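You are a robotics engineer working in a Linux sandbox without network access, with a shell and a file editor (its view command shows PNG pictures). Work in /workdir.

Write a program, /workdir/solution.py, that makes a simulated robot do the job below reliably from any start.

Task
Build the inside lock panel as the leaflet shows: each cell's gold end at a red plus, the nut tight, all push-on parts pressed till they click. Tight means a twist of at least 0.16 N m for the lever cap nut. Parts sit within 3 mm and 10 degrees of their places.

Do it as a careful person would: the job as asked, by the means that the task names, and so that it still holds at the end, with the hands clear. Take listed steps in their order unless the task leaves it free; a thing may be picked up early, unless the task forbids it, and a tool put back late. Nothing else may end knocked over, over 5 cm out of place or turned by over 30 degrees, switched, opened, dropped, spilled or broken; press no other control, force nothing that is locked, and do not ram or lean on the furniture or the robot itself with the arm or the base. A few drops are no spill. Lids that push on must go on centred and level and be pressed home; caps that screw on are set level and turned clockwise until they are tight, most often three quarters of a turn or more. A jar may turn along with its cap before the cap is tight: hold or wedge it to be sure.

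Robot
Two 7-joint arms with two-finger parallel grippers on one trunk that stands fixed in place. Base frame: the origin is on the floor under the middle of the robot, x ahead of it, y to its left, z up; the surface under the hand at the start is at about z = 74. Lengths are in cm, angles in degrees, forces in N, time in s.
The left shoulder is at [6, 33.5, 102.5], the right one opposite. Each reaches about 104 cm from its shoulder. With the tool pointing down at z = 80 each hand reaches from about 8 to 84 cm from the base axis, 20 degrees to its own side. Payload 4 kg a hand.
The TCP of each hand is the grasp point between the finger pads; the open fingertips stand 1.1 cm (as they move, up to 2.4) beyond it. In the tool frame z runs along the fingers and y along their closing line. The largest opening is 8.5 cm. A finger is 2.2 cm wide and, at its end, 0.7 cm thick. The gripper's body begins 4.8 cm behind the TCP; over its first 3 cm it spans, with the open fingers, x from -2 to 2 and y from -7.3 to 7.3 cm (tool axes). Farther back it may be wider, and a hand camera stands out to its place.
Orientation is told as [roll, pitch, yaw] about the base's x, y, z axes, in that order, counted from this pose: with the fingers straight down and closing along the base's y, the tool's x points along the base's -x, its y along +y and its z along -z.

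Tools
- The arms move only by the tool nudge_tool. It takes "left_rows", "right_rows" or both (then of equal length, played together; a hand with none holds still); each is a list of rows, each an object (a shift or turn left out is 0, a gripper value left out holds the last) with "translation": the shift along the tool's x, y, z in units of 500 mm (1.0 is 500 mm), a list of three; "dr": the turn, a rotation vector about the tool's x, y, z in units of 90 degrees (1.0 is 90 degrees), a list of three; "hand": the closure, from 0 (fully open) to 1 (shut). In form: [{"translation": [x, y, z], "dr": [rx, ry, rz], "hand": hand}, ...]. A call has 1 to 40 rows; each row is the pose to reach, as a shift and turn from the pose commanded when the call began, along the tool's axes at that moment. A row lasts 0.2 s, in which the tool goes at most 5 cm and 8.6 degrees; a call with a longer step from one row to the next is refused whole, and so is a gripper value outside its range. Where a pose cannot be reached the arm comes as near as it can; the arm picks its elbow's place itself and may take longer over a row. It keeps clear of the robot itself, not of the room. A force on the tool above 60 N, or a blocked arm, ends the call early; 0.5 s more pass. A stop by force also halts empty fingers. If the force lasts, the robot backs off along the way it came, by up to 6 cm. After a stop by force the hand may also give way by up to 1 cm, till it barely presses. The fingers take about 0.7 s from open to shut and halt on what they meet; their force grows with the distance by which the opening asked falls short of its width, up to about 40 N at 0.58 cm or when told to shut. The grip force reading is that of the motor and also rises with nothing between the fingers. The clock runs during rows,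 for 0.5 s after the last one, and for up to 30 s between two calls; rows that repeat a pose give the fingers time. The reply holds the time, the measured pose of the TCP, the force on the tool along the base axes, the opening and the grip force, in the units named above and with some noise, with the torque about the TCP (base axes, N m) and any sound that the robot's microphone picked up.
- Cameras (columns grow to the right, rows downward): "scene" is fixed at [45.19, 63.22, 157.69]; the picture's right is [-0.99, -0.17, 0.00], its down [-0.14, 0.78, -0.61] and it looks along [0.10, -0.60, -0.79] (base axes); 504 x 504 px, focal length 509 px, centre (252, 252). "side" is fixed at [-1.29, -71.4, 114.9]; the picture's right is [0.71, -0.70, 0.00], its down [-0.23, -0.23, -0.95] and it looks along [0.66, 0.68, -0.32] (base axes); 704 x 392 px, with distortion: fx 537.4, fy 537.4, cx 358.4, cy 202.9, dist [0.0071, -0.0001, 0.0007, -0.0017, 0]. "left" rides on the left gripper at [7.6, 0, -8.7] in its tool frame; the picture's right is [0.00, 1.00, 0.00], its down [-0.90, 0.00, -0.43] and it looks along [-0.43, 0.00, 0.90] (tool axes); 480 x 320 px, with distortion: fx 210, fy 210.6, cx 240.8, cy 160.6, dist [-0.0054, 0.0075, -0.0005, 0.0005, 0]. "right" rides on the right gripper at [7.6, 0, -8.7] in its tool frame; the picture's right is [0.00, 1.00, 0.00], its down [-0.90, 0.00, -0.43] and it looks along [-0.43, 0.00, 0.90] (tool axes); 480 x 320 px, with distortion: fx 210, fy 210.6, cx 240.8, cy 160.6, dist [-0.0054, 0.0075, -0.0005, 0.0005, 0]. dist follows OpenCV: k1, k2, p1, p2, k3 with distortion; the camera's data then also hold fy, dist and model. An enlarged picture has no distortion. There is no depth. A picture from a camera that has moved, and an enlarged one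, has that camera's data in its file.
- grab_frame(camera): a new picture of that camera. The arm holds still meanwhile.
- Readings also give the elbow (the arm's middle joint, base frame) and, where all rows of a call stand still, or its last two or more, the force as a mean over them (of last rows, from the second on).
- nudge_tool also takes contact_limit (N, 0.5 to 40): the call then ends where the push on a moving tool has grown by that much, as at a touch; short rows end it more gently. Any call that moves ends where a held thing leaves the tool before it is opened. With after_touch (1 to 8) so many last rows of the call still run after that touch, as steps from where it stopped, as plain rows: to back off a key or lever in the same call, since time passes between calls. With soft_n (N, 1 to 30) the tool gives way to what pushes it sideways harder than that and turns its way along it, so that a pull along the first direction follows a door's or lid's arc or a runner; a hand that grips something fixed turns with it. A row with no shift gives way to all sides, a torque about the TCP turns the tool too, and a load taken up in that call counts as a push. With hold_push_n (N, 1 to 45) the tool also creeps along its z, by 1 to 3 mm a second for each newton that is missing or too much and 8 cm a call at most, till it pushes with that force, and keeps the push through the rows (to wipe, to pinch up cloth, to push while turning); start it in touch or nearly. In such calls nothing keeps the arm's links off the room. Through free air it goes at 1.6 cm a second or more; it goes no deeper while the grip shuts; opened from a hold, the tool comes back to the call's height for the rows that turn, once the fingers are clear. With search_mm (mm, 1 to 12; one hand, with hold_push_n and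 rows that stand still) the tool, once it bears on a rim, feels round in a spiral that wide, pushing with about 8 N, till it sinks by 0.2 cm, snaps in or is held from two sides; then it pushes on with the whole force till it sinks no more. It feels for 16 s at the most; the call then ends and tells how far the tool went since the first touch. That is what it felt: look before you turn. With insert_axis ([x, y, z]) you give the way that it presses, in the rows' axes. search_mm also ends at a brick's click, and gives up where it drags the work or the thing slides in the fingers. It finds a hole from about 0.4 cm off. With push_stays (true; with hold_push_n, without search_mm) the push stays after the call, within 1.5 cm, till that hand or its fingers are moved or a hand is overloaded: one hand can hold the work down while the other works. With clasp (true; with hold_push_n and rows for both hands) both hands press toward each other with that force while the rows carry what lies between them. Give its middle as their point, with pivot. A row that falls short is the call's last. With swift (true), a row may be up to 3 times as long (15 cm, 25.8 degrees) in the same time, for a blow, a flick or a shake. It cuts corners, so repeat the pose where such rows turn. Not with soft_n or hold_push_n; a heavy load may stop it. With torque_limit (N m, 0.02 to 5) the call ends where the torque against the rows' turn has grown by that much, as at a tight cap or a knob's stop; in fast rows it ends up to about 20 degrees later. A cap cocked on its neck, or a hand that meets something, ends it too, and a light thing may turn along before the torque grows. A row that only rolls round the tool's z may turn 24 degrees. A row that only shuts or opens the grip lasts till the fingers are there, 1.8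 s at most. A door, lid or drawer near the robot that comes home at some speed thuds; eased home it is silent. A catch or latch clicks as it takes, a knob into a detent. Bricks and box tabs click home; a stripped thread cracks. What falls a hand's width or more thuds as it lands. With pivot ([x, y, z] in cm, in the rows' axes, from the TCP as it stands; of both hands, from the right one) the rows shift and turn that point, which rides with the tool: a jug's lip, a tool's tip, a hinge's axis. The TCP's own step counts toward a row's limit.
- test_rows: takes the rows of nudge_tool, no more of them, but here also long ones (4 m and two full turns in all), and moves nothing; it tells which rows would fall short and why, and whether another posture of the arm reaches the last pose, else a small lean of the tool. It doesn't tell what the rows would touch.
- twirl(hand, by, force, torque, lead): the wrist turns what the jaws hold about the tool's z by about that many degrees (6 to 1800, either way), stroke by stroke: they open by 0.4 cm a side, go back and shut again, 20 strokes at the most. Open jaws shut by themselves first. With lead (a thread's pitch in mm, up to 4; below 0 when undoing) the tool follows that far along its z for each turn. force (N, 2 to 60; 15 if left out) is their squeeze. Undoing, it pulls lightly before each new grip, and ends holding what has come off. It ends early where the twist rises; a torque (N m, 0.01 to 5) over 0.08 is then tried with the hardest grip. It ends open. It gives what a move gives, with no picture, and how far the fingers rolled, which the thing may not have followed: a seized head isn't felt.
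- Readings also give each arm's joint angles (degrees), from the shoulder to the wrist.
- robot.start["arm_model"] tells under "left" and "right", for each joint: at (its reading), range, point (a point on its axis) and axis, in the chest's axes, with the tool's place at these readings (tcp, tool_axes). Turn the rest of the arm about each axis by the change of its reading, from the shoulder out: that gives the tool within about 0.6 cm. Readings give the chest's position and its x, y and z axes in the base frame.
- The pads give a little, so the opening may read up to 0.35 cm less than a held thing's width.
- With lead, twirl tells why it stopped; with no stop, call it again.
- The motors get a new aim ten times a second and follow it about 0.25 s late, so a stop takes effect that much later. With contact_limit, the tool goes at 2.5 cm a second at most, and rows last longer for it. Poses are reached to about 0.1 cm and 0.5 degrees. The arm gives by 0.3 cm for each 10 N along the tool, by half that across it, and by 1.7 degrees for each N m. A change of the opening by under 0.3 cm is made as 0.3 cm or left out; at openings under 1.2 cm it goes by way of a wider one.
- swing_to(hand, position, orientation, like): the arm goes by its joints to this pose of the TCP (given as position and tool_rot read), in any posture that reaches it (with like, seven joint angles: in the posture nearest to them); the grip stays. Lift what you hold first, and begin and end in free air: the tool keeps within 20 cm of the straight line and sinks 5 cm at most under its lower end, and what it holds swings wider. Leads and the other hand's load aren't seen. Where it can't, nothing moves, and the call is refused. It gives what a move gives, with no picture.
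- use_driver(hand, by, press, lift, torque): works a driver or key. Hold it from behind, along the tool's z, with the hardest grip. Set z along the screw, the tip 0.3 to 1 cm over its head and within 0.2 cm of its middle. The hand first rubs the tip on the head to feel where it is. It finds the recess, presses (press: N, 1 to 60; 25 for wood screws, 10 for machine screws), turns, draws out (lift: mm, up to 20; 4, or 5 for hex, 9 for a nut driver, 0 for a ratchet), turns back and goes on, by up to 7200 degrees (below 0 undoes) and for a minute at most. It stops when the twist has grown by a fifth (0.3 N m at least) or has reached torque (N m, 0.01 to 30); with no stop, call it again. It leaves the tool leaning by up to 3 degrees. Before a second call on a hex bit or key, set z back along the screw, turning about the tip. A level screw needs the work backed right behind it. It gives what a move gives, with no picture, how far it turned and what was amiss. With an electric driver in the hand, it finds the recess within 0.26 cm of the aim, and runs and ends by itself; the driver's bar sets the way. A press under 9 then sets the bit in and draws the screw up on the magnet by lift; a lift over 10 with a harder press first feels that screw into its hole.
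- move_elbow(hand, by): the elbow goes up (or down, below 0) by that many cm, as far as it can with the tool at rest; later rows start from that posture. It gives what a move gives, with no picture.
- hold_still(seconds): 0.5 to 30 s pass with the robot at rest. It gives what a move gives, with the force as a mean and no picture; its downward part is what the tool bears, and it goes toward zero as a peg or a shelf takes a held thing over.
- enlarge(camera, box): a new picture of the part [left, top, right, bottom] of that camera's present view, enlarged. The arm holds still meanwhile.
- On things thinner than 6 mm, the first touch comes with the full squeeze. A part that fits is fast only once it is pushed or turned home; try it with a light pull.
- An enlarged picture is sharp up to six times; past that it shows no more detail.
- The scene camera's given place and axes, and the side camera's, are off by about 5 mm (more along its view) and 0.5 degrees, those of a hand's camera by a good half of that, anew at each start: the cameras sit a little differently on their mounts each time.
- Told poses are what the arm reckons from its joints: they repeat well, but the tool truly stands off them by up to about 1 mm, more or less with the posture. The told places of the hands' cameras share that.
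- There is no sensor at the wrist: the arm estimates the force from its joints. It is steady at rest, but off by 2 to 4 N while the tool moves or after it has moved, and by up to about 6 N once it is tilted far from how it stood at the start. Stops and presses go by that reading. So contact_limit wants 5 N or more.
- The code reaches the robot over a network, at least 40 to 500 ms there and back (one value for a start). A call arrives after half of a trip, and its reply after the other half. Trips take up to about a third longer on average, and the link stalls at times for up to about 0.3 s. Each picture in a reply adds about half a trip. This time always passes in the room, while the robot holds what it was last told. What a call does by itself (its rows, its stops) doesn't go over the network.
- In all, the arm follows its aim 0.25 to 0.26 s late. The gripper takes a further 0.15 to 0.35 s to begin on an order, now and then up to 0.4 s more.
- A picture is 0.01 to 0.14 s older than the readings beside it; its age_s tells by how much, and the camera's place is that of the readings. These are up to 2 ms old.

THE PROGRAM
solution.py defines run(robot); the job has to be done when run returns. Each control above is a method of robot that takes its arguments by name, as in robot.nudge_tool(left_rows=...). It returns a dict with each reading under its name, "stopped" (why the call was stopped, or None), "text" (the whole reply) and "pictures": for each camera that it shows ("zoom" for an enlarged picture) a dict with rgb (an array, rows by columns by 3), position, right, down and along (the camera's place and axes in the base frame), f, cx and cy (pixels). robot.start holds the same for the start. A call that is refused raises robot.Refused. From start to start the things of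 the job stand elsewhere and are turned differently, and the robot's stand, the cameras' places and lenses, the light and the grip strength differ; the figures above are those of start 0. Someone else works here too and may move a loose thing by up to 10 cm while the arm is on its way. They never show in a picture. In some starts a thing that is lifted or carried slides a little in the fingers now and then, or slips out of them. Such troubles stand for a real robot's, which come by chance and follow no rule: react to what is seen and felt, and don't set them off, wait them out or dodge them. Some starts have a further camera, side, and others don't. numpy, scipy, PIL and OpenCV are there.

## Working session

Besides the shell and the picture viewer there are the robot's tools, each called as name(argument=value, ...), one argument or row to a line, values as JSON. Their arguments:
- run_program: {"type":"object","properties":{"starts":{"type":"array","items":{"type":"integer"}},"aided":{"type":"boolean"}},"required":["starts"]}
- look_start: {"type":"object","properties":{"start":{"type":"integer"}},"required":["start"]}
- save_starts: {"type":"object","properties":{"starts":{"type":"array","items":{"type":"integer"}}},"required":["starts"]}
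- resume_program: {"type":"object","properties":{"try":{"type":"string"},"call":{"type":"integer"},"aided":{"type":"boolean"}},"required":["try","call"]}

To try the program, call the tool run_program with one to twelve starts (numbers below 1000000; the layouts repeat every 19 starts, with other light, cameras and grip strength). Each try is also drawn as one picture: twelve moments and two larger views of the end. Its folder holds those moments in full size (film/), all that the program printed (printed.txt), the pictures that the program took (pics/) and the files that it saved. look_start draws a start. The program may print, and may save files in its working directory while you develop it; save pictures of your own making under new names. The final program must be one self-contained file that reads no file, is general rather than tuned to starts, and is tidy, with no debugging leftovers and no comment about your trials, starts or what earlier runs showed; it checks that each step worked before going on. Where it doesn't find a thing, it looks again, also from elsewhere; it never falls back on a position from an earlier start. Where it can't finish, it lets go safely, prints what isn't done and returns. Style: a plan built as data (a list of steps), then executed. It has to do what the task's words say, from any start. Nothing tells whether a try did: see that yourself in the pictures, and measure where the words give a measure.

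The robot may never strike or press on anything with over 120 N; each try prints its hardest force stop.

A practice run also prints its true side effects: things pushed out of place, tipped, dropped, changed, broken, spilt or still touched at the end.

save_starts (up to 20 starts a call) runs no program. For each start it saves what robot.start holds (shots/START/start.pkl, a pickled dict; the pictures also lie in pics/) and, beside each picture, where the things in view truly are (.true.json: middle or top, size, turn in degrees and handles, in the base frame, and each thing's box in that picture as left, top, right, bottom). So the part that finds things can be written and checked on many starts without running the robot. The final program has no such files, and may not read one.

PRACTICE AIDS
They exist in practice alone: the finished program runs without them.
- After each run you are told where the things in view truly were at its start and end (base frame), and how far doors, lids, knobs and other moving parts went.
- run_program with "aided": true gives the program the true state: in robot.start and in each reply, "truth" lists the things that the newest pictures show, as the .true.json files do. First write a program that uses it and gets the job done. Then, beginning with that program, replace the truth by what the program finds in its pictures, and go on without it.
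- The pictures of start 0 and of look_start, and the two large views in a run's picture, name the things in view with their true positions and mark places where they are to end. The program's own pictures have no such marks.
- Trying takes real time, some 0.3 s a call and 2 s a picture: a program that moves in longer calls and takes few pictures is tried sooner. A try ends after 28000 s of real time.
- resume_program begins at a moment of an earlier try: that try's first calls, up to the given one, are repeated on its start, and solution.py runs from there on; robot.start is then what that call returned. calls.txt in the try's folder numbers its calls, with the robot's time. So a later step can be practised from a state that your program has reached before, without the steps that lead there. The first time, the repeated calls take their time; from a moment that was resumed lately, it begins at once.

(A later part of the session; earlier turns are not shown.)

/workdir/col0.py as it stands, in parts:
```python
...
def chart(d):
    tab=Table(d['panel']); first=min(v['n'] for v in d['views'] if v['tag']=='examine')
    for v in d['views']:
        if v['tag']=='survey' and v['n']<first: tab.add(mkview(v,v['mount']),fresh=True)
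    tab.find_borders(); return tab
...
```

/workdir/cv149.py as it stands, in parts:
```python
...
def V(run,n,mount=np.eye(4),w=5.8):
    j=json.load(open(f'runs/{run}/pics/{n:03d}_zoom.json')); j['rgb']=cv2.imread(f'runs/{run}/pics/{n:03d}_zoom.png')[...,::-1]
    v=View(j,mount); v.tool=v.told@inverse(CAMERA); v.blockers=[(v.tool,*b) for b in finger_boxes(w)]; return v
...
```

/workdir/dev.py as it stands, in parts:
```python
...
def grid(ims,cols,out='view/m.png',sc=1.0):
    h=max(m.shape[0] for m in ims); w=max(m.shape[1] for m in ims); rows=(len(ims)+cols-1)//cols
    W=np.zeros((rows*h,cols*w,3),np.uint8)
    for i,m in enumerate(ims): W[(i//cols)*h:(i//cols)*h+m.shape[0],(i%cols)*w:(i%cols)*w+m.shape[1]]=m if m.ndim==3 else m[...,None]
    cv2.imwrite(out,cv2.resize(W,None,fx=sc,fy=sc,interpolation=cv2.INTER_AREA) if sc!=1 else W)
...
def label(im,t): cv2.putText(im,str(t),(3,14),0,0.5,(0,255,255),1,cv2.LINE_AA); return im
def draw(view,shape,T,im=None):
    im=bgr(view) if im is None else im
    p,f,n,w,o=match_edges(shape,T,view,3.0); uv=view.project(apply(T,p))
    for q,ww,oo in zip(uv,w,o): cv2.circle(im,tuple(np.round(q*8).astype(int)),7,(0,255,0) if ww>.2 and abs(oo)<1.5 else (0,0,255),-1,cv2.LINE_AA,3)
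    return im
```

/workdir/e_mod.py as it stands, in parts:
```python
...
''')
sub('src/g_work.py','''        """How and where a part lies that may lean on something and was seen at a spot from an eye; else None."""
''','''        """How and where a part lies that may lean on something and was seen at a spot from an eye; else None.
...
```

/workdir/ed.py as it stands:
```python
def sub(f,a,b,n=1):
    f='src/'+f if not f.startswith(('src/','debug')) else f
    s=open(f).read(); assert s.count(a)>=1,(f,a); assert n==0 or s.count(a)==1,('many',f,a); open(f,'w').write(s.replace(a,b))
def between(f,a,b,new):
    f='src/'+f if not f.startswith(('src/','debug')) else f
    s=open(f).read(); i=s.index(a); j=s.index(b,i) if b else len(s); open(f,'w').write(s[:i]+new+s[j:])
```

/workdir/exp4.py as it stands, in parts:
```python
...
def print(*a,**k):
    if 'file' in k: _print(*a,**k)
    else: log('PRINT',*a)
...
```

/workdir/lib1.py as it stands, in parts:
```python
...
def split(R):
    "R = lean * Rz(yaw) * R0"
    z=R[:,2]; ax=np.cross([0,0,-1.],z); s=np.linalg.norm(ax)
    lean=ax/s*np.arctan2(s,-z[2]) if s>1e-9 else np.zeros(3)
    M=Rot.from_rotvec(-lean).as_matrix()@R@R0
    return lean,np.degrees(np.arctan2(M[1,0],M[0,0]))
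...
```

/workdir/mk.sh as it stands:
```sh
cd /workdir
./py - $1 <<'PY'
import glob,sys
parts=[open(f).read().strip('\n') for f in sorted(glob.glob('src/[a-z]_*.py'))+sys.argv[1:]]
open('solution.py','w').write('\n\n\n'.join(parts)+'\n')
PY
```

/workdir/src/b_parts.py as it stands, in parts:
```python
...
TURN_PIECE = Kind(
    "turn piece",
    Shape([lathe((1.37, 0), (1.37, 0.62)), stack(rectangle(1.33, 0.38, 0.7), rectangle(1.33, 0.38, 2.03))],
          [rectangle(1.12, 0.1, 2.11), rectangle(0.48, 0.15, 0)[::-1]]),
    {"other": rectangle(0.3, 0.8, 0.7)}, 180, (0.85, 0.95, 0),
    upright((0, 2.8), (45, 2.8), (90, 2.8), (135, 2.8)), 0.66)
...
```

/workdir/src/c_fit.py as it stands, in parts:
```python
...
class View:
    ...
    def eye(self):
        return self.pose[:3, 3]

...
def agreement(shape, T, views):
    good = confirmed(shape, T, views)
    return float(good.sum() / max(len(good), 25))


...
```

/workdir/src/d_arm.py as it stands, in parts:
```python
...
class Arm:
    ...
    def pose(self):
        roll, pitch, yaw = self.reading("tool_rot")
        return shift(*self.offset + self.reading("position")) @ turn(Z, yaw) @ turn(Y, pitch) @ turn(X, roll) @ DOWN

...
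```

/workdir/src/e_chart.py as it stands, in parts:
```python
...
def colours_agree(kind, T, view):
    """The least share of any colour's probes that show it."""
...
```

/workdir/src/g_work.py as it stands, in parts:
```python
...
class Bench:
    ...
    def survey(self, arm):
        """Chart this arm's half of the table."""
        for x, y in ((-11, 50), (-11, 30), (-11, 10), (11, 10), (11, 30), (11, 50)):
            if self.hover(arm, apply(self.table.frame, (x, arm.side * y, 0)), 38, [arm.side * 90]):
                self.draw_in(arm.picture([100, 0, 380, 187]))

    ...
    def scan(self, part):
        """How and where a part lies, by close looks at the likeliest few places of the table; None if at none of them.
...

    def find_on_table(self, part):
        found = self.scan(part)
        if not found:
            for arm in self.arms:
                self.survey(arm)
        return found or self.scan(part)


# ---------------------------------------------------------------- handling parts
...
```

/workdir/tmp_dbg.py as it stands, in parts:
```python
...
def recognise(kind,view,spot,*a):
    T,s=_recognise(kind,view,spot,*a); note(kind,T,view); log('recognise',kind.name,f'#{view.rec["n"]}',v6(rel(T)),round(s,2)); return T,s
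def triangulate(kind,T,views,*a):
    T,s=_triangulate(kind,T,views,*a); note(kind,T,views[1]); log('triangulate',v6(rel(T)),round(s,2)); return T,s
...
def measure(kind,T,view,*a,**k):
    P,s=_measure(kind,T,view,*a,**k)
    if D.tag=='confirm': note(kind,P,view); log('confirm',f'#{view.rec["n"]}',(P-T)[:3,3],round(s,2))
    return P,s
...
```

```bash
cd /workdir; cat src/e_chart.py; cat dev.py; cat py; cat rp.py
```

```text
# ---------------------------------------------------------------- the table from above

# Log ratios (red to green, blue to green) of each colour, once the table's own colour is divided out.
HUES = {"green": (-0.7, -0.7), "orange": (0.7, -1.05), "gold": (0.5, -0.95), "brown": (0.65, -0.5),
        "red": (1.2, -0.25), "blue": (-0.22, 0.5)}
TABLE_TINT = np.exp((-0.16, 0.0, 0.11))
CHART_HEIGHT = 0.7


def likeness(colour, relative):
    """How far colours relative to the table's are the named one, from 0 to 1; "other" is all that is not table."""
    red, green, blue = np.moveaxis(np.log((relative + 0.04) / 1.04), -1, 0)
    if colour == "dark":
        return np.clip((-0.15 - blue) / 0.5, 0, 1)
    if colour == "table":
        return 1 - likeness("other", relative)
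    if colour == "other":
        off = np.maximum(np.hypot(red - green, blue - green) / 0.2, np.maximum(red / 0.45, -green / 1.1))
        return np.clip(3 * off - 1.3, 0, 1)
    a, b = np.array(HUES[colour]) / np.dot(HUES[colour], HUES[colour])
    along, across = a * (red - green) + b * (blue - green), a * (blue - green) - b * (red - green)
    return np.clip((along - 1.5 * np.abs(across) - 0.2) / 0.3, 0, 1)


def colours_agree(kind, T, view):
    """The least share of any colour's probes that show it."""
    shares = [1.0]
    for colour, points in kind.probes.items():
        points = apply(T, points)
        points = points[view.shows(points)]
        if len(points):
            seen = view.colours(view.project(points)[None])
            seen[..., 0] *= np.where(seen[..., 0] > 250, 1.3, 1.0)  # An overexposed red is brighter than it reads.
            shares.append(likeness(colour, seen / (TABLE_TINT * view.table_colour[1])).mean())
    return min(shares)


def measure(kind, T, view, span=0.8):
    """The pose of a thing that lies near T, and how well the picture confirms it."""
    middle = apply(T, kind.shape.middle)
    yaws = np.arange(-4, 5) * 10 / kind.shape.size if kind.period else [0]
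    T = search(kind.shape, [about(middle, turn(Z, yaw)) @ T for yaw in yaws], view, span)[0]
    T = refine(kind.shape, T, [view], (0.3, 0.3, 0, 0, 0, 4 if kind.period else 0))
    return T, agreement(kind.shape, T, [view]) * (colours_agree(kind, T, view) > 0.3)


def measure_held(kind, T, view, pads):
    """The pose of a part that is held between the pads near T, and how well the picture confirms it.

    A slide along the fingers shows only in the part's size, so it is believed only where it fits clearly better.
    """
    def slid_by(depth):
        guess = shift(*depth * pads[:3, 2]) @ T
        seeds = search(kind.shape, [guess], view, 0.5, pads[:3, :2].T)
        P = refine(kind.shape, guess, [view], (0.3, 0.3, 0.05, 0.5, 2, 3 if kind.period else 0), pads, seeds)
        return P, agreement(kind.shape, P, [view])

    unslid, slid = slid_by(0.0), max(map(slid_by, (0.3, 0.45, 0.6, -0.3)), key=lambda result: result[1])
    return slid if slid[1] > max(0.8, unslid[1] + 0.8 / kind.shape.size) else unslid


def recognise(kind, view, spot):
    """The best pose for a thing of this kind near a spot on the table, and how well the picture confirms it."""
    guesses = search(kind.shape, [shift(*spot) @ T for T in kind.looks()], view, 2.0)
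    return max((measure(kind, T, view) for T in guesses[:6]), key=lambda result: result[1])


def triangulate(kind, T, views):
    """From two views, the pose of a thing that may lie on or against another, and how well they confirm it."""
    middle = apply(T, kind.shape.middle)
    fits = [[measure(kind, about(middle, turn(Z, yaw)) @ T, view) for view in views] for yaw in (0, 180)]
    seeds, _ = zip(*max(fits, key=lambda fit: sum(share for _, share in fit)))
    spin = 4 if kind.period else 0
    level = refine(kind.shape, seeds[0], views, (0.3, 0.3, 0, 0, 0, spin), seeds=seeds)
    frame = shift(*middle) @ turn(Z, heading(seeds[0][:3, 0]))
    free = refine(kind.shape, seeds[0], views, (0.5, 0.5, 0.6, 0, 8 * (kind is CELL), spin), frame, seeds)
    rise = apply(free, kind.shape.middle)[2] - middle[2]
    gain = agreement(kind.shape, free, views) - agreement(kind.shape, level, views)
    least_rise, least_gain = (0.17, 0.0) if kind is CELL else (0.35, 0.25)
    T = free if rise > least_rise and gain > least_gain else level
    return T, min(agreement(kind.shape, T, views), *(measure(kind, T, view)[1] for view in views))


def locate(kind, spot, eye, views, table):
    """The pose of a thing that may lean, seen at a spot from an eye, and how well two more views confirm it."""
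    shape, (first, second) = kind.shape, views

    def credit(T):
        return table.bears(shape, T) * math.prod(0.2 + colours_agree(kind, T, view) for view in views)

    def worth(T):
        return credit(T) * evidence(kind, T, views)

    def deepen(T, span=2.52):
        T, _ = measure(kind, T, first, 0.3)
        sight = first.eye - apply(T, shape.middle)
        depths = [shift(*sight * rise / sight[2]) @ T for rise in np.arange(-span, span + 0.1, 0.12)]
        T = max(depths, key=lambda T: agreement(shape, T, [second]) * credit(T))
        for _ in range(2):
            T = refine(shape, T, views, (0.5, 0.5, 0.6, 10, 10, 6 if kind.period else 0),
                       shift(*apply(T, shape.middle)))
        return T

    def best_at(slope):
        places = [shift(*spot + rise * (eye - spot) / (eye - spot)[2]) for rise in (-2, -0.7, 0.6, 2)]
        leans = [turn(turn(Z, yaw)[:3, 0], slope) for yaw in range(0, 360 if slope else 1, 60 if kind.period else 30)]
        guesses = [place @ lean @ T for place in places for lean in leans for T in kind.looks(None)]
        T = max(map(deepen, search(shape, guesses, first, 0.6 if kind is CELL else 2.0)[:16]), key=worth)
        if slope and kind.tipped is None and shape.size > 2.8:  # The slope of a small thing shows too faintly.
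            for step in (14, 9, 6):
                rocked = [about(apply(T, shape.middle), turn(axis, step)) @ T for axis in (X, Y, -X, -Y)]
                T = max([T] + [deepen(P, 0.96) for P in rocked], key=worth)
        return (0.85 if slope else 1.0) * worth(T), T

    _, T = max(map(best_at, (0, *kind.leans)), key=lambda option: option[0])
    if kind is CELL:  # Its roll about its axis makes no difference.
        T = T @ turn(X, -heading((T[2, 2], T[2, 1])))
    return T, (credit(T) > 0.2) * agreement(shape, T, views)


def evidence(kind, T, views):
    """How much the pictures speak for a thing of this kind in this pose, to set against other kinds."""
    singly = [confirmed(kind.shape, measure(kind, T, view)[0], [view]) for view in views]
    return float(np.sum(np.concatenate([confirmed(kind.shape, T, views), *singly]) - 0.35)) / 2


def likeliest(found, views, part):
    """Of several kinds with their poses, the one that the pictures speak for, the part upright in case of doubt."""
    return max(found, key=lambda option: evidence(*option, views) + 5 * (option[0] is part), default=None)


def disc(radius):
    return cv2.getStructuringElement(cv2.MORPH_ELLIPSE, (2 * round(radius) + 1,) * 2)


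class Chart:
    """A plan view round a frame on the table, in colours relative to the table's own."""

    def __init__(self, frame, half_size, scale):
        self.frame, self.scale = frame, scale
        self.half = np.array(half_size) * scale
        self.x, self.y = np.meshgrid(np.arange(-self.half[0], self.half[0] + 1) / scale,
                                     np.arange(self.half[1], -self.half[1] - 1, -1) / scale)
        self.colour = np.ones(self.x.shape + (3,), np.float32)
        self.slant = np.full(self.x.shape, np.inf)

    def view(self):
        x, y, z = self.frame[:3, :3].T
        return View(dict(position=self.frame[:3, 3] + 1000 * z, right=x, down=-y, along=-z, f=1000 * self.scale,
                         cx=self.half[0] + 0.5, cy=self.half[1] + 0.5, rgb=160 * np.minimum(self.colour, 2)), np.eye(4))

    def pixels(self, points):
        return self.half + apply(inverse(self.frame), points)[..., :2] * (self.scale, -self.scale)

    def at(self, values, points):
        col, row = np.clip(np.round(self.pixels(points)).astype(int), 0, 2 * self.half).T
        return values[row, col]

    def near(self, point, radius):
        x, y, _ = apply(inverse(self.frame), point)
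        return np.hypot(self.x - x, self.y - y) < radius

    def footprint(self, shape, T, margin):
        mask = np.zeros(self.x.shape, np.uint8)
        for solid in shape.solids or shape.hull or shape.marks:
            cv2.fillConvexPoly(mask, cv2.convexHull(np.round(self.pixels(apply(T, solid))).astype(np.int32)), 1)
        return cv2.dilate(mask, disc(margin * self.scale)) > 0

    def add(self, view, fresh=False):
        """Draw in what this view shows more from above than earlier ones; a fresh one prevails anyhow."""
        points = apply(self.frame, np.stack([self.x, self.y, np.full_like(self.x, CHART_HEIGHT)], -1))
        slant = np.linalg.norm((points - view.eye)[..., :2], axis=-1) / (view.eye[2] - points[..., 2])
        use = (slant < np.maximum(self.slant, 0.6 * fresh)) & (slant < 1.3)
        use[use] = view.shows(points[use])
        colours = view.colours(view.project(points)) / view.table_colour
        self.colour[use], self.slant[use] = self.unshaded(colours, use)[use], slant[use]

    def unshaded(self, colours, use):
        """The colours, with the slow changes of the bare table's colour taken out."""
        bare = (use & (likeness("other", colours) < 1)).astype(np.float32)[..., None]
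        shade, share = (cv2.blur(v, (8 * self.scale + 1,) * 2) + 0.03 for v in (colours * bare, bare.repeat(3, 2)))
        return colours * share / shade

    def largest_patch(self, marked, size):
        """The middle of the place of this size where most is marked, or None if hardly anything is."""
        marked = cv2.morphologyEx(marked.astype(np.float32), cv2.MORPH_OPEN, np.ones((3, 3)))
        window = disc(0.6 * size * self.scale).astype(np.float32)
        area = cv2.filter2D(marked, -1, window, borderType=cv2.BORDER_CONSTANT)
        if area.max() < 0.8 * self.scale ** 2:
            return None
        spot = np.unravel_index(area.argmax(), area.shape)
        patch = (marked > 0) & (np.hypot(self.x - self.x[spot], self.y - self.y[spot]) < 0.8 * size)
        return apply(self.frame, (self.x[patch].mean(), self.y[patch].mean(), CHART_HEIGHT))

    def best_match(self, kind, likely):
        """The score and the pose of the best match for a thing of this kind, with each place weighted as likely."""
        view = self.view()
        edges = [cv2.GaussianBlur(m, (0, 0), 0.8) for m in edge_maps(view, 1)]
        clues = {colour: cv2.blur(likeness(colour, self.colour).astype(np.float32), (3, 3)) for colour in kind.probes}
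        poses = [self.frame @ T for T in kind.looks()]
        best, which = np.zeros(self.x.shape, np.float32), np.zeros(self.x.shape, int)
        for i, T in enumerate(poses):
            _, uv, normals = edges_of(kind.shape, T, view)
            score = slid_sum([edges[b] for b in direction_bins(normals)], uv, self.half) / len(uv)
            for colour, points in kind.probes.items():
                score *= 0.1 + slid_sum([clues[colour]] * len(points), view.project(apply(T, points)),
                                        self.half) / len(points)
            which[score > best] = i
            best = np.maximum(best, score)
        best *= likely
        spot = np.unravel_index(best.argmax(), best.shape)
        return best[spot], shift(*self.frame[:3, :3] @ (self.x[spot], self.y[spot], 0.0)) @ poses[which[spot]]


class Overview(Chart):
    """The chart of the top of the panel."""

    def __init__(self, panel):
        super().__init__(panel @ shift(z=3.5 - CHART_HEIGHT), (12, 19), 8)

    def unshaded(self, colours, use):
        return colours

    def newcomer(self, earlier, size):
        """The middle of a thing of this size that an earlier overview doesn't show, or None."""
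        old, new = (np.log(cv2.blur(chart.colour, (3, 3)) + 0.15) for chart in (earlier, self))
        changed = np.maximum(new - cv2.dilate(old, disc(2)), cv2.erode(old, disc(2)) - new).max(2) > 0.15
        changed &= (self.slant < np.inf) & (earlier.slant < np.inf)
        changed &= (likeness("other", self.colour) > 0.5) | (np.abs(self.x) < 3.5)
        spot = self.largest_patch(changed & (np.abs(self.x) < 6), size)
        return None if spot is None else self.largest_patch(changed & self.near(spot, 0.8 * size), size)


class Table(Chart):
    """The chart round the panel, and how high things stand on it."""

    def __init__(self, panel):
        super().__init__(shift(*panel[:3, 3]), (32, 66), 8)
        self.level = panel[2, 3]
        self.fixed = np.zeros(self.x.shape, np.float32)
        for low, high in PANEL_BLOCKS:
            self.fixed[self.footprint(Shape([lattice(low, high, 50)]), panel, 0)] = high[2]
        self.relief = np.zeros(self.x.shape, np.float32)
        for face in PANEL_RELIEF:
            self.build_up(Shape(marks=[face]), panel)
        self.open = self.fixed == 0
        self.walls, self.blockers = np.zeros(self.x.shape, np.float32), []
        self.chart_heights()
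        self.take_stock()

    def take_stock(self):
        """Begin a search: all that shows is known to lie there, and no place has been looked at in vain."""
        beside_walls = cv2.dilate((self.walls > 9).astype(np.uint8), disc(2.5 * self.scale)) > 0
        self.others, self.hope = self.things() | beside_walls, self.open.astype(np.float32)

    def build_up(self, shape, T):
        """Add a thing to the relief of the panel as it stands now."""
        top = apply(T, shape.corners)[:, 2].max() - self.level
        self.relief = np.maximum(self.relief, top * self.footprint(shape, T, 0))

    def enter(self, shape, T):
        """Add a fitted part, which may stand out over the table and hide some of it."""
        self.build_up(shape, T)
        self.chart_heights()
        if np.any(self.footprint(shape, T, 0) & (self.fixed == 0)):
            self.blockers.append((T, *np.add(shape.box, [[-0.3], [0.3]])))

    def chart_heights(self):
        self.heights = np.maximum.reduce([self.fixed, self.relief, self.walls])
        self.headroom = cv2.dilate(np.maximum(self.heights, LOOSE_HEIGHT), disc(2 * self.scale)) + 1.5

    def things(self):
        """Where the colour is not the table's, or an edge shows."""
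        light = np.log(self.colour.mean(2) + 0.04)
        return (likeness("other", self.colour) > 0.5) | (cv2.morphologyEx(light, cv2.MORPH_GRADIENT, disc(1)) > 0.12)

    def new_things(self):
        return self.things() & self.open & ~self.others

    def news(self):
        """How much shows round each place that is not one of the other things known to lie there."""
        return cv2.blur(self.new_things().astype(np.float32), (self.scale + 3,) * 2)

    def find_borders(self):
        """Tell the wide stretches that are not table: the floor in front, and the tall things at the back."""
        things = (self.things() & (self.fixed == 0)).astype(np.uint8)
        wide = cv2.morphologyEx(cv2.morphologyEx(things, cv2.MORPH_CLOSE, disc(3)),
                                cv2.MORPH_OPEN, disc(4.5 * self.scale))
        front = self.x[0, (things.mean(0) > 0.45) & (self.x[0] < -10)].max(initial=-22)
        self.open = (wide == 0) & (self.fixed == 0) & (np.abs(self.y) < 63) & (self.x > front) & (self.x < 28)
        wide |= cv2.dilate(wide, disc(2 * self.scale)) & things
        back = cv2.dilate(wide * ((self.x > 12) & (np.abs(self.y) < 62)) | (self.x > 28), disc(0.6 * self.scale))
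        self.walls = np.minimum(3.0 * self.room(back), 27)
        self.chart_heights()

    def on_panel(self, kind, T):
        return bool(self.at(self.fixed, apply(T, kind.shape.middle)))

    def bears(self, shape, T):
        """Whether a thing in this pose could rest on the panel or the table, neither sunk in nor floating."""
        points = apply(T, np.vstack([shape.corners, shape.middle]))
        heights, relief = points[:, 2] - self.level, self.at(self.relief, points)
        below_overhangs = np.minimum(relief, self.at(self.fixed, points))
        return heights[-1] > self.at(self.walls, points[-1]) - 1.5 and any(
            np.mean(heights < under - 0.7) < 0.15 and heights.min() < under.max() + 1.3
            for under in (relief, below_overhangs))

    def erase(self, kind, T):
        """Take a thing off the chart. It may now turn up anywhere."""
        self.colour[self.footprint(kind.shape, T, 0.5)] = 1.0
        self.hope = self.open.astype(np.float32)

    def clears(self, points, poses):
        """Whether these points of a hand pass well over everything in each of the poses."""
        points = np.vstack([apply(T, points) for T in poses])
        return bool(np.all(points[:, 2] - self.level > self.at(self.headroom, points)))

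    def room(self, bare):
        return cv2.distanceTransform(bare.astype(np.uint8), cv2.DIST_L2, 5) / self.scale

    def free_spots(self, radius):
        """A few places near the panel with this much bare table round them."""
        room = self.room(self.open & ~self.things())
        worth = np.where(room > radius, 4 * np.minimum(room, radius + 5) - np.hypot(self.x + 8, self.y), -np.inf)
        spots = []
        while len(spots) < 7 and worth.max() > -np.inf:
            spot = np.unravel_index(worth.argmax(), worth.shape)
            spots.append(self.frame @ shift(self.x[spot], self.y[spot]))
            worth[self.near(spots[-1][:3, 3], 9)] = -np.inf
        return spots
import pickle,glob,os,time,sys
for _f in sorted(glob.glob('/workdir/src/[a-z]_*.py')): exec(compile(open(_f).read(),_f,'exec'))
def mkview(d,mount=np.eye(4)):
    t=d['told']; pic=dict(position=t[:3,3],right=t[:3,0],down=t[:3,1],along=t[:3,2],f=d['f'],cx=d['centre'][0]+.5,cy=d['centre'][1]+.5,rgb=d['rgb'])
    v=View(pic,mount,[(d['tool'],*b) for b in finger_boxes(d['opening'])]); v.d=d; return v
def load(p): return pickle.load(open(p,'rb'))
def grid(ims,cols,out='view/m.png',sc=1.0):
    h=max(m.shape[0] for m in ims); w=max(m.shape[1] for m in ims); rows=(len(ims)+cols-1)//cols
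    W=np.zeros((rows*h,cols*w,3),np.uint8)
    for i,m in enumerate(ims): W[(i//cols)*h:(i//cols)*h+m.shape[0],(i%cols)*w:(i%cols)*w+m.shape[1]]=m if m.ndim==3 else m[...,None]
    cv2.imwrite(out,cv2.resize(W,None,fx=sc,fy=sc,interpolation=cv2.INTER_AREA) if sc!=1 else W)
def bgr(v): return np.ascontiguousarray(v.rgb.astype(np.uint8)[:,:,::-1])
def label(im,t): cv2.putText(im,str(t),(3,14),0,0.5,(0,255,255),1,cv2.LINE_AA); return im
def draw(view,shape,T,im=None):
    im=bgr(view) if im is None else im
    p,f,n,w,o=match_edges(shape,T,view,3.0); uv=view.project(apply(T,p))
    for q,ww,oo in zip(uv,w,o): cv2.circle(im,tuple(np.round(q*8).astype(int)),7,(0,255,0) if ww>.2 and abs(oo)<1.5 else (0,0,255),-1,cv2.LINE_AA,3)
    return im
#!/bin/sh
cd /workdir; PYTHONPATH=/workdir:$PYTHONPATH exec python "$@"
# rp.py run a b [scale] : montage of a try's own pictures between two calls
from dev import *
run,a,b=sys.argv[1],int(sys.argv[2]),int(sys.argv[3]); sc=float(sys.argv[4]) if len(sys.argv)>4 else 0.6
ims=[]
for f in sorted(glob.glob(f'runs/{run}/pics/*_zoom.png'),key=lambda f:int(os.path.basename(f).split('_')[0])):
    n=int(os.path.basename(f).split('_')[0])
    if a<=n<=b: ims.append(label(cv2.imread(f),n))
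grid(ims,4 if sc>0.5 else 6,sc=sc)
```

```bash
cd /workdir; cat > t172b.py <<'EOF'
exec(open('cv149.py').read().split("run='047")[0])
run='052_start172'
ns=sorted(int(os.path.basename(f).split('_')[0]) for f in glob.glob(f'runs/{run}/pics/*_zoom.png'))
print([n for n in ns if 630<n<700])
k=TURN_PIECE; print(k.sure,k.probes.keys())
a,b=V(run,648,w=8.5),V(run,650,w=8.5)
ray=a.pose[:3,:3]@np.r_[((np.array(a.rgb.shape[1::-1])/2-a.centre)/a.f),1]; spot=a.eye+ray*(74-a.eye[2])/ray[2]
print(spot)
T,s=recognise(k,a,spot); print('first',s,T[:3,3],agreement(k.shape,T,[a]),colours_agree(k,T,a))
P,s=triangulate(k,T,[a,b]); print('both',s,P[:3,3])
Q,s=measure(k,T,b); print('second',s,agreement(k.shape,Q,[b]),colours_agree(k,Q,b))
print((b.rgb.min(2)>245).mean(),(a.rgb.min(2)>245).mean(),a.table_colour,b.table_colour)
grid([label(draw(a,k.shape,T),648),label(draw(b,k.shape,Q),650)],2,sc=1.2)
EOF
./py t172b.py; cat runs/052_start172/printed.txt; sed -n 1,175p src/b_parts.py
```

```text
[646, 648, 650, 652, 654, 656, 658, 660, 663, 665, 668, 670, 672, 674, 676, 678, 681, 683, 685, 687, 689, 691, 694, 697, 699]
0.66 dict_keys(['other'])
[43.9  13.89 74.  ]
first 0.8476190476190476 [43.84 13.77 74.  ] 0.8476190476190476 1.0
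both 0.34615384615384615 [43.79 13.77 74.  ]
second 0.38613861386138615 0.38613861386138615 1.0
0.020227864583333335 0.00021484375 [174. 206. 223.] [193. 223. 240.]
Trouble: the turn piece on its end is not where it was seen.
Trouble: the turn piece was not found.
Trouble: the turn piece was not found.
Trouble: the turn piece was not found.
Trouble: the turn piece was not found.
Trouble: the turn piece was not found.
Trouble: the turn piece was not found.
Trouble: the turn piece was not found.


# ---------------------------------------------------------------- the panel and its parts
# The panel's frame lies on the table under the middle of the shell, with y toward the lamp.
# A part's frame lies under its middle as it is fitted; a cell's lies on its axis, with x toward the gold end.

TABLE_HEIGHT, LOOSE_HEIGHT = 74.0, 2.8
SOCKET, BAY, SPINDLE, BLADE, PIN, LAMP = -5.8, -9.6, 1.2, 6.8, 11.6, 15.1
SLOTS = [-14.64 + 1.81 * i for i in range(4)]
SIGN_X, SIGN_Z = 1.3, 1.87
FRONT = turn(X, 90)
LYING, ON_SIDE, ON_TOP = turn(X, -90), turn(Y, -90), turn(Y, 180)

# Boxes (low, high) that enclose the finished panel on its board.
PANEL_BLOCKS = [((-5.6, -19.1, 0), (5.6, 19.1, 0.9)), ((-4.7, -18.0, 0), (4.7, 18.0, 2.2)),
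                ((-3.6, -16.9, 0), (3.6, 16.9, 4.9)), ((-1.7, -0.5, 0), (1.7, 13.0, 8.2))]
# The top faces of the bare panel.
PANEL_RELIEF = [rectangle(5.5, 19.0, 0.8), rectangle(3.4, 16.7, 1.9), rectangle(3.4, 10.1, 3.5, y=6.6),
                rectangle(3.4, 0.5, 3.5, y=-16.2), rectangle(0.4, 16.7, 3.5, x=-3.0), rectangle(0.4, 16.7, 3.5, x=3.0),
                circle(1.65, 4.3, y=SPINDLE), circle(0.6, 7.6, y=SPINDLE), circle(1.25, 4.3, y=BLADE),
                circle(0.95, 4.3, y=PIN)]
BAY_LEDGE = rectangle(2.886, 6.465, 3.17, y=BAY)


def panel_shape(polarity):
    """The panel's clear marks, with each slot's plus on the given side of x."""
    marks = [circle(0.24, 3.57, x, y) for x in (-2.6, 2.6) for y in (-2.0, 15.8)]
    marks += [rectangle(0.43, 0.125, 4.8, y=BLADE), circle(0.22, 4.8, y=PIN), circle(0.3, 3.83, y=LAMP)]
    for side, y in zip(polarity, SLOTS):
        marks += [cross_mark(0.55, 0.15, SIGN_Z, side * SIGN_X, y), rectangle(0.125, 0.45, SIGN_Z, -side * SIGN_X, y)]
    return Shape(marks=marks)


@dataclass(eq=False)
class Kind:
    """A kind of thing.

    probes: points on it, by the colour that they have.
    period: the turn about z after which it looks the same, 0 if it is round.
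    grip: how it is held for fitting: its width there, the fingertips' height, the fingers' turn from closing along y.
    rests: the poses in which it lies on the table, each with the places that the fingers can take it by:
        their turn, its width there, and optionally a shift to the side of their closing line, along it and up.
    sure: the share of its edges that a picture must confirm.
    leans: the slopes at which to look for it where it may lean on something.
    tipped: for a part that has fallen over, the pose that a hand rolls it to before it lets go.
    fallen: the kinds that it is when it has fallen over.
    """
    name: str
    shape: Shape
    probes: dict
    period: int
    grip: tuple = ()
    rests: list = field(default_factory=lambda: [(np.eye(4), [])])
    sure: float = 0.58
    leans: tuple = (28,)
    tipped: np.ndarray = None
    fallen: list = field(default_factory=list)

    def ways_to_lie(self, step, rests=None):
        """Its rests, or the first few, with its middle over the origin and turned in steps of so many degrees."""
        centred = [shift(*-apply(rest, self.shape.middle)[:2]) @ rest for rest, _ in self.rests[:rests]]
        return [turn(Z, yaw) @ rest for rest in centred for yaw in np.arange(0, self.period or 1, step)]

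    def looks(self, rests=1):
        """The poses to recognise it by."""
        return self.ways_to_lie(min(15, 60 / self.shape.size), rests)

    def twins(self, T):
        """The poses that can't be told from T."""
        return [T @ turn(Z, yaw) for yaw in range(0, 360, self.period or 20)]


def upright(*sides):
    return [(np.eye(4), list(sides))]


def may_fall(kind, how, turned, roll, colour, shape=None, sure=0.46, spots=None):
    """Add a way in which a part may lie after a fall. Rolling it about the table's y brings it nearer to upright."""
    shape = shape or kind.shape
    rest = shape.laid(turned)
    length, width, height = np.ptp(apply(rest, shape.corners), axis=0)
    rise = max(0.0, height / 2 - 1.5)
    spots = apply(inverse(rest), circle(0.45, 0.88 * height, n=8)) if spots is None else spots
    probes = {colour: spots} if colour else {}
    period = kind.period if turned[2, 2] < -0.99 else 360
    sides = [(0, width, 0, 0, rise), (90, length)] if np.abs(turned[2]).max() > 0.99 else [(0, width)]
    tipped = shape.laid(turn(Y, roll) @ turned)
    kind.fallen.append(Kind(f"{kind.name} {how}", shape, probes, period, (), [(rest, sides)], sure, (28,), tipped))


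def may_flip(kind, how, turned, width, handle, probes, lengthwise=0):
    """Add a way in which a long part may lie. Stood on one end by a handle at the other, it topples right side up.

    lengthwise: the turn about z that brings the handle's end toward x.
    """
    rest, tipped = (kind.shape.laid(T @ turn(Z, lengthwise)) for T in (turned, turn(Y, -68)))
    rests = [(rest, [(0, width, *apply(rest, handle)[:2])])]
    kind.fallen.append(Kind(f"{kind.name} {how}", kind.shape, probes, kind.period, (), rests, kind.sure, (20,), tipped))


def ring(name, outer, inner):
    drum = lathe((outer, 0), (outer, 0.8))
    shape = Shape(marks=[circle(outer - 0.05, 0.8), circle(inner, 0.8)], hull=[drum])
    kind = Kind(name, shape, {}, 0, (2 * outer, 0.2, 90), upright((0, 2 * outer)), 0.72, (28, 56))
    wheel = Shape([drum], [circle(inner, 0.8), circle(inner, 0)[::-1]])
    may_fall(kind, "on its edge", ON_SIDE, 75, None, wheel, 0.72)
    return kind


BOARD = Kind("board", Shape(marks=[rectangle(5.5, 19.0, 0.6)]),
             {"brown": [(x, y, 0.8) for x in (-4.9, 4.9) for y in (-17, -14, -4, 0, 4, 14, 17)],
              "other": rectangle(4.5, 18.3, 0.8), "table": stack(rectangle(4.5, 21.5, 0), rectangle(0, 23, 0))}, 180)
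LARGE_RING = ring("large trim ring", 2.35, 1.71)
MEDIUM_RING = ring("medium trim ring", 1.85, 1.31)
SMALL_RING = ring("small trim ring", 1.5, 1.01)
NUT_HULL = [lathe((0.92, 0), (1.31, 0.3), (1.31, 1.4))]
NUT = Kind("lever cap nut", Shape(marks=[circle(1.24, 1.4)], hull=NUT_HULL), {}, 0, (2.6, 0.3, 90),
           upright((0, 2.6)), 0.48)
LENS = Kind("lamp lens",
            Shape([lathe((0.69, 0), (0.69, 1.1), (0.55, 1.3))], [circle(0.55, 1.3), circle(0.34, 0)[::-1]]),
            {"orange": circle(0.3, 1.0, n=4)}, 0, (1.4, 0.3, 90), upright((0, 1.4)))
BUTTON = Kind("privacy button",
              Shape([lathe((1.11, 0), (1.11, 1.49), (0.95, 1.6))], [circle(0.51, 1.61), circle(0.3, 0)[::-1]]),
              {"red": circle(0.2, 1.6, n=4)}, 0, (2.3, 0.4, 90), upright((0, 2.3)), 0.5)
TURN_PIECE = Kind(
    "turn piece",
    Shape([lathe((1.37, 0), (1.37, 0.62)), stack(rectangle(1.33, 0.38, 0.7), rectangle(1.33, 0.38, 2.03))],
          [rectangle(1.12, 0.1, 2.11), rectangle(0.48, 0.15, 0)[::-1]]),
    {"other": rectangle(0.3, 0.8, 0.7)}, 180, (0.85, 0.95, 0),
    upright((0, 2.8), (45, 2.8), (90, 2.8), (135, 2.8)), 0.66)
LEVER = Kind(
    "paddle lever",
    Shape([lathe((1.58, 0), (1.58, 2.32)),
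           stack(rectangle(4.62, 1.17, 1.53, x=-5.62), rectangle(4.62, 1.17, 2.29, x=-5.62)),
           stack(rectangle(0.5, 1.17, 0.08, x=-9.73), rectangle(0.5, 1.17, 1.6, x=-9.73))],
          [rectangle(0.43, 0.43, 2.4), rectangle(0.43, 0.43, 0)[::-1], rectangle(0.5, 1.17, 0.08, x=-9.73)[::-1]]),
    {"other": [(x, 0, 2.3) for x in (1, -1.5, -3.5, -5.5, -7.5, -9.5)]}, 360, (3.2, 0.5, 0),
    upright((0, 3.2), (0, 2.35, -4.5)))
COVER = Kind(
    "cell bay cover",
    Shape([stack(rectangle(2.89, 6.39, 0), rectangle(2.89, 6.39, 1.19))],
          [rectangle(1.31, 0.09, 1.3, y=side * y) for side in (1, -1) for y in (4.71, 5.11, 5.51)]),
    {"dark": stack(rectangle(2.2, 5.6, 1.3), rectangle(2.2, 2.0, 1.3))}, 180, (5.8, 0.45, 90),
    upright((90, 5.8), (90, 5.8, 4.0)), leans=(28, 56))
MODULE = Kind(
    "radio module",
    Shape([stack(rectangle(1.7, 0.5, 0.02), rectangle(1.7, 0.5, 2.79))],
          [apply(FRONT, rectangle(1.2, 0.61, 0.5, y=1.8))]
          + [apply(FRONT, rectangle(0.1, 0.25, 0.5, x=0.4 * k, y=0.45)) for k in range(-3, 4)]),
    {"blue": [(x, -0.2, z) for x in (-1.45, 1.45) for z in (1.0, 2.5)]}, 360, (1.0, 1.6, 0),
    [(shift(z=0.5) @ LYING @ shift(z=-1.4), [(90, 3.4), (0, 2.8)]), (np.eye(4), [(0, 1.0), (90, 3.4)])])
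CELL = Kind(
    "cell", Shape([apply(turn(Y, 90), lathe((0.65, -2.45), (0.7, -2.4), (0.7, 2.4), (0.65, 2.45)))]),
    {"green": lattice((-2, -0.4, 0.6), (-1.2, 0.4, 0.6), 0.4), "gold": lattice((1.2, -0.4, 0.6), (2, 0.4, 0.6), 0.4)},
    360, (1.42, -0.3, 0), [(shift(z=0.71), [(0, 1.42), (90, 5.0)])])

NUT_SIDE = Shape(marks=[band(1.32, 0.3, 1.4), band(0.92, 0, 0.01)], hull=NUT_HULL)
NUT_UNDERSIDE = Shape(marks=[circle(r, z)[::-1] for r, z in ((0.33, 0), (0.92, 0), (1.27, 0.33))], hull=NUT_HULL)
may_fall(LENS, "on its side", ON_SIDE, 75, "orange")
may_fall(LENS, "upside down", ON_TOP, 75, "orange")
may_fall(BUTTON, "on its side", ON_SIDE, 75, "other")
may_fall(BUTTON, "upside down", ON_TOP, 75, "other", sure=0.35)
may_fall(NUT, "on its side", ON_SIDE, 75, None, NUT_SIDE, 0.68)
may_fall(NUT, "upside down", ON_TOP, 90, None, NUT_UNDERSIDE, 0.62)
may_fall(TURN_PIECE, "on its side", turn(Y, -122) @ turn(Z, 90), 90, "other")
may_fall(TURN_PIECE, "on its end", ON_SIDE, 75, "other")
may_fall(TURN_PIECE, "upside down", ON_TOP, 75, "other")
may_fall(MODULE, "on a long edge", turn(Z, 90), 90, "blue", Shape(MODULE.shape.solids),
         spots=lattice((-1.45, 0, 0.3), (1.45, 0, 2.5), 1.0))
may_fall(MODULE, "on a short edge", turn(X, 90) @ turn(Z, 90), 90, "blue", Shape(MODULE.shape.solids))
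HUB, PADDLE = (-0.4, 0, 1.16), {"other": [(x, 0, 1.9) for x in range(-9, 2, 2)]}
may_flip(LEVER, "upside down", ON_TOP, 3.2, HUB, PADDLE)
may_flip(LEVER, "on its left side", turn(Y, -2.3) @ FRONT, 2.35, HUB, PADDLE)
may_flip(LEVER, "on its right side", turn(Y, -2.3) @ LYING, 2.35, HUB, PADDLE)
may_flip(COVER, "upside down", ON_TOP, 5.8, (0, -4.5, 0.6), COVER.probes, 90)
```

View /workdir/view/m.png

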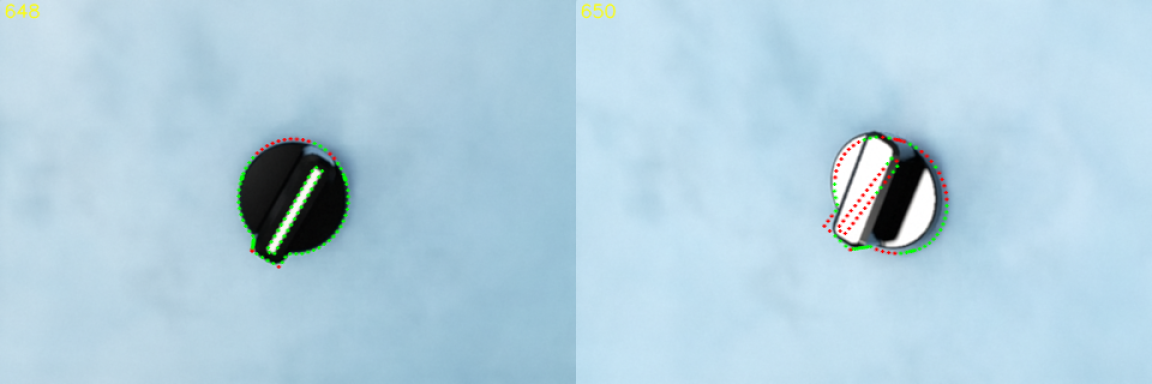

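```bash
cd /workdir; cat > e_hope.py <<'EOF'
from ed import *
sub('src/g_work.py','''    def find_on_table(self, part):
        found = self.scan(part)
        if not found:
            for arm in self.arms:
                self.survey(arm)
''','''    def find_on_table(self, part):
        """Scan the table, if need be again with a new chart. Glare can spoil a look, so old misses then count less."""
        found = self.scan(part)
        if not found:
            for arm in self.arms:
                self.survey(arm)
            self.table.hope **= 0.5
''')
EOF
./py e_hope.py; sh mk.sh; diff solution.py /tmp/sol_052.py; awk 'length>120' solution.py | wc -l; python -c "import ast;ast.parse(open('solution.py').read())"; cp solution.py /tmp/sol_053.py; cp -r src src_bak_053
```

```text
1445d1444
<         """Scan the table, if need be again with a new chart. Glare can spoil a look, so old misses then count less."""
1450d1448
<             self.table.hope **= 0.5
0
```

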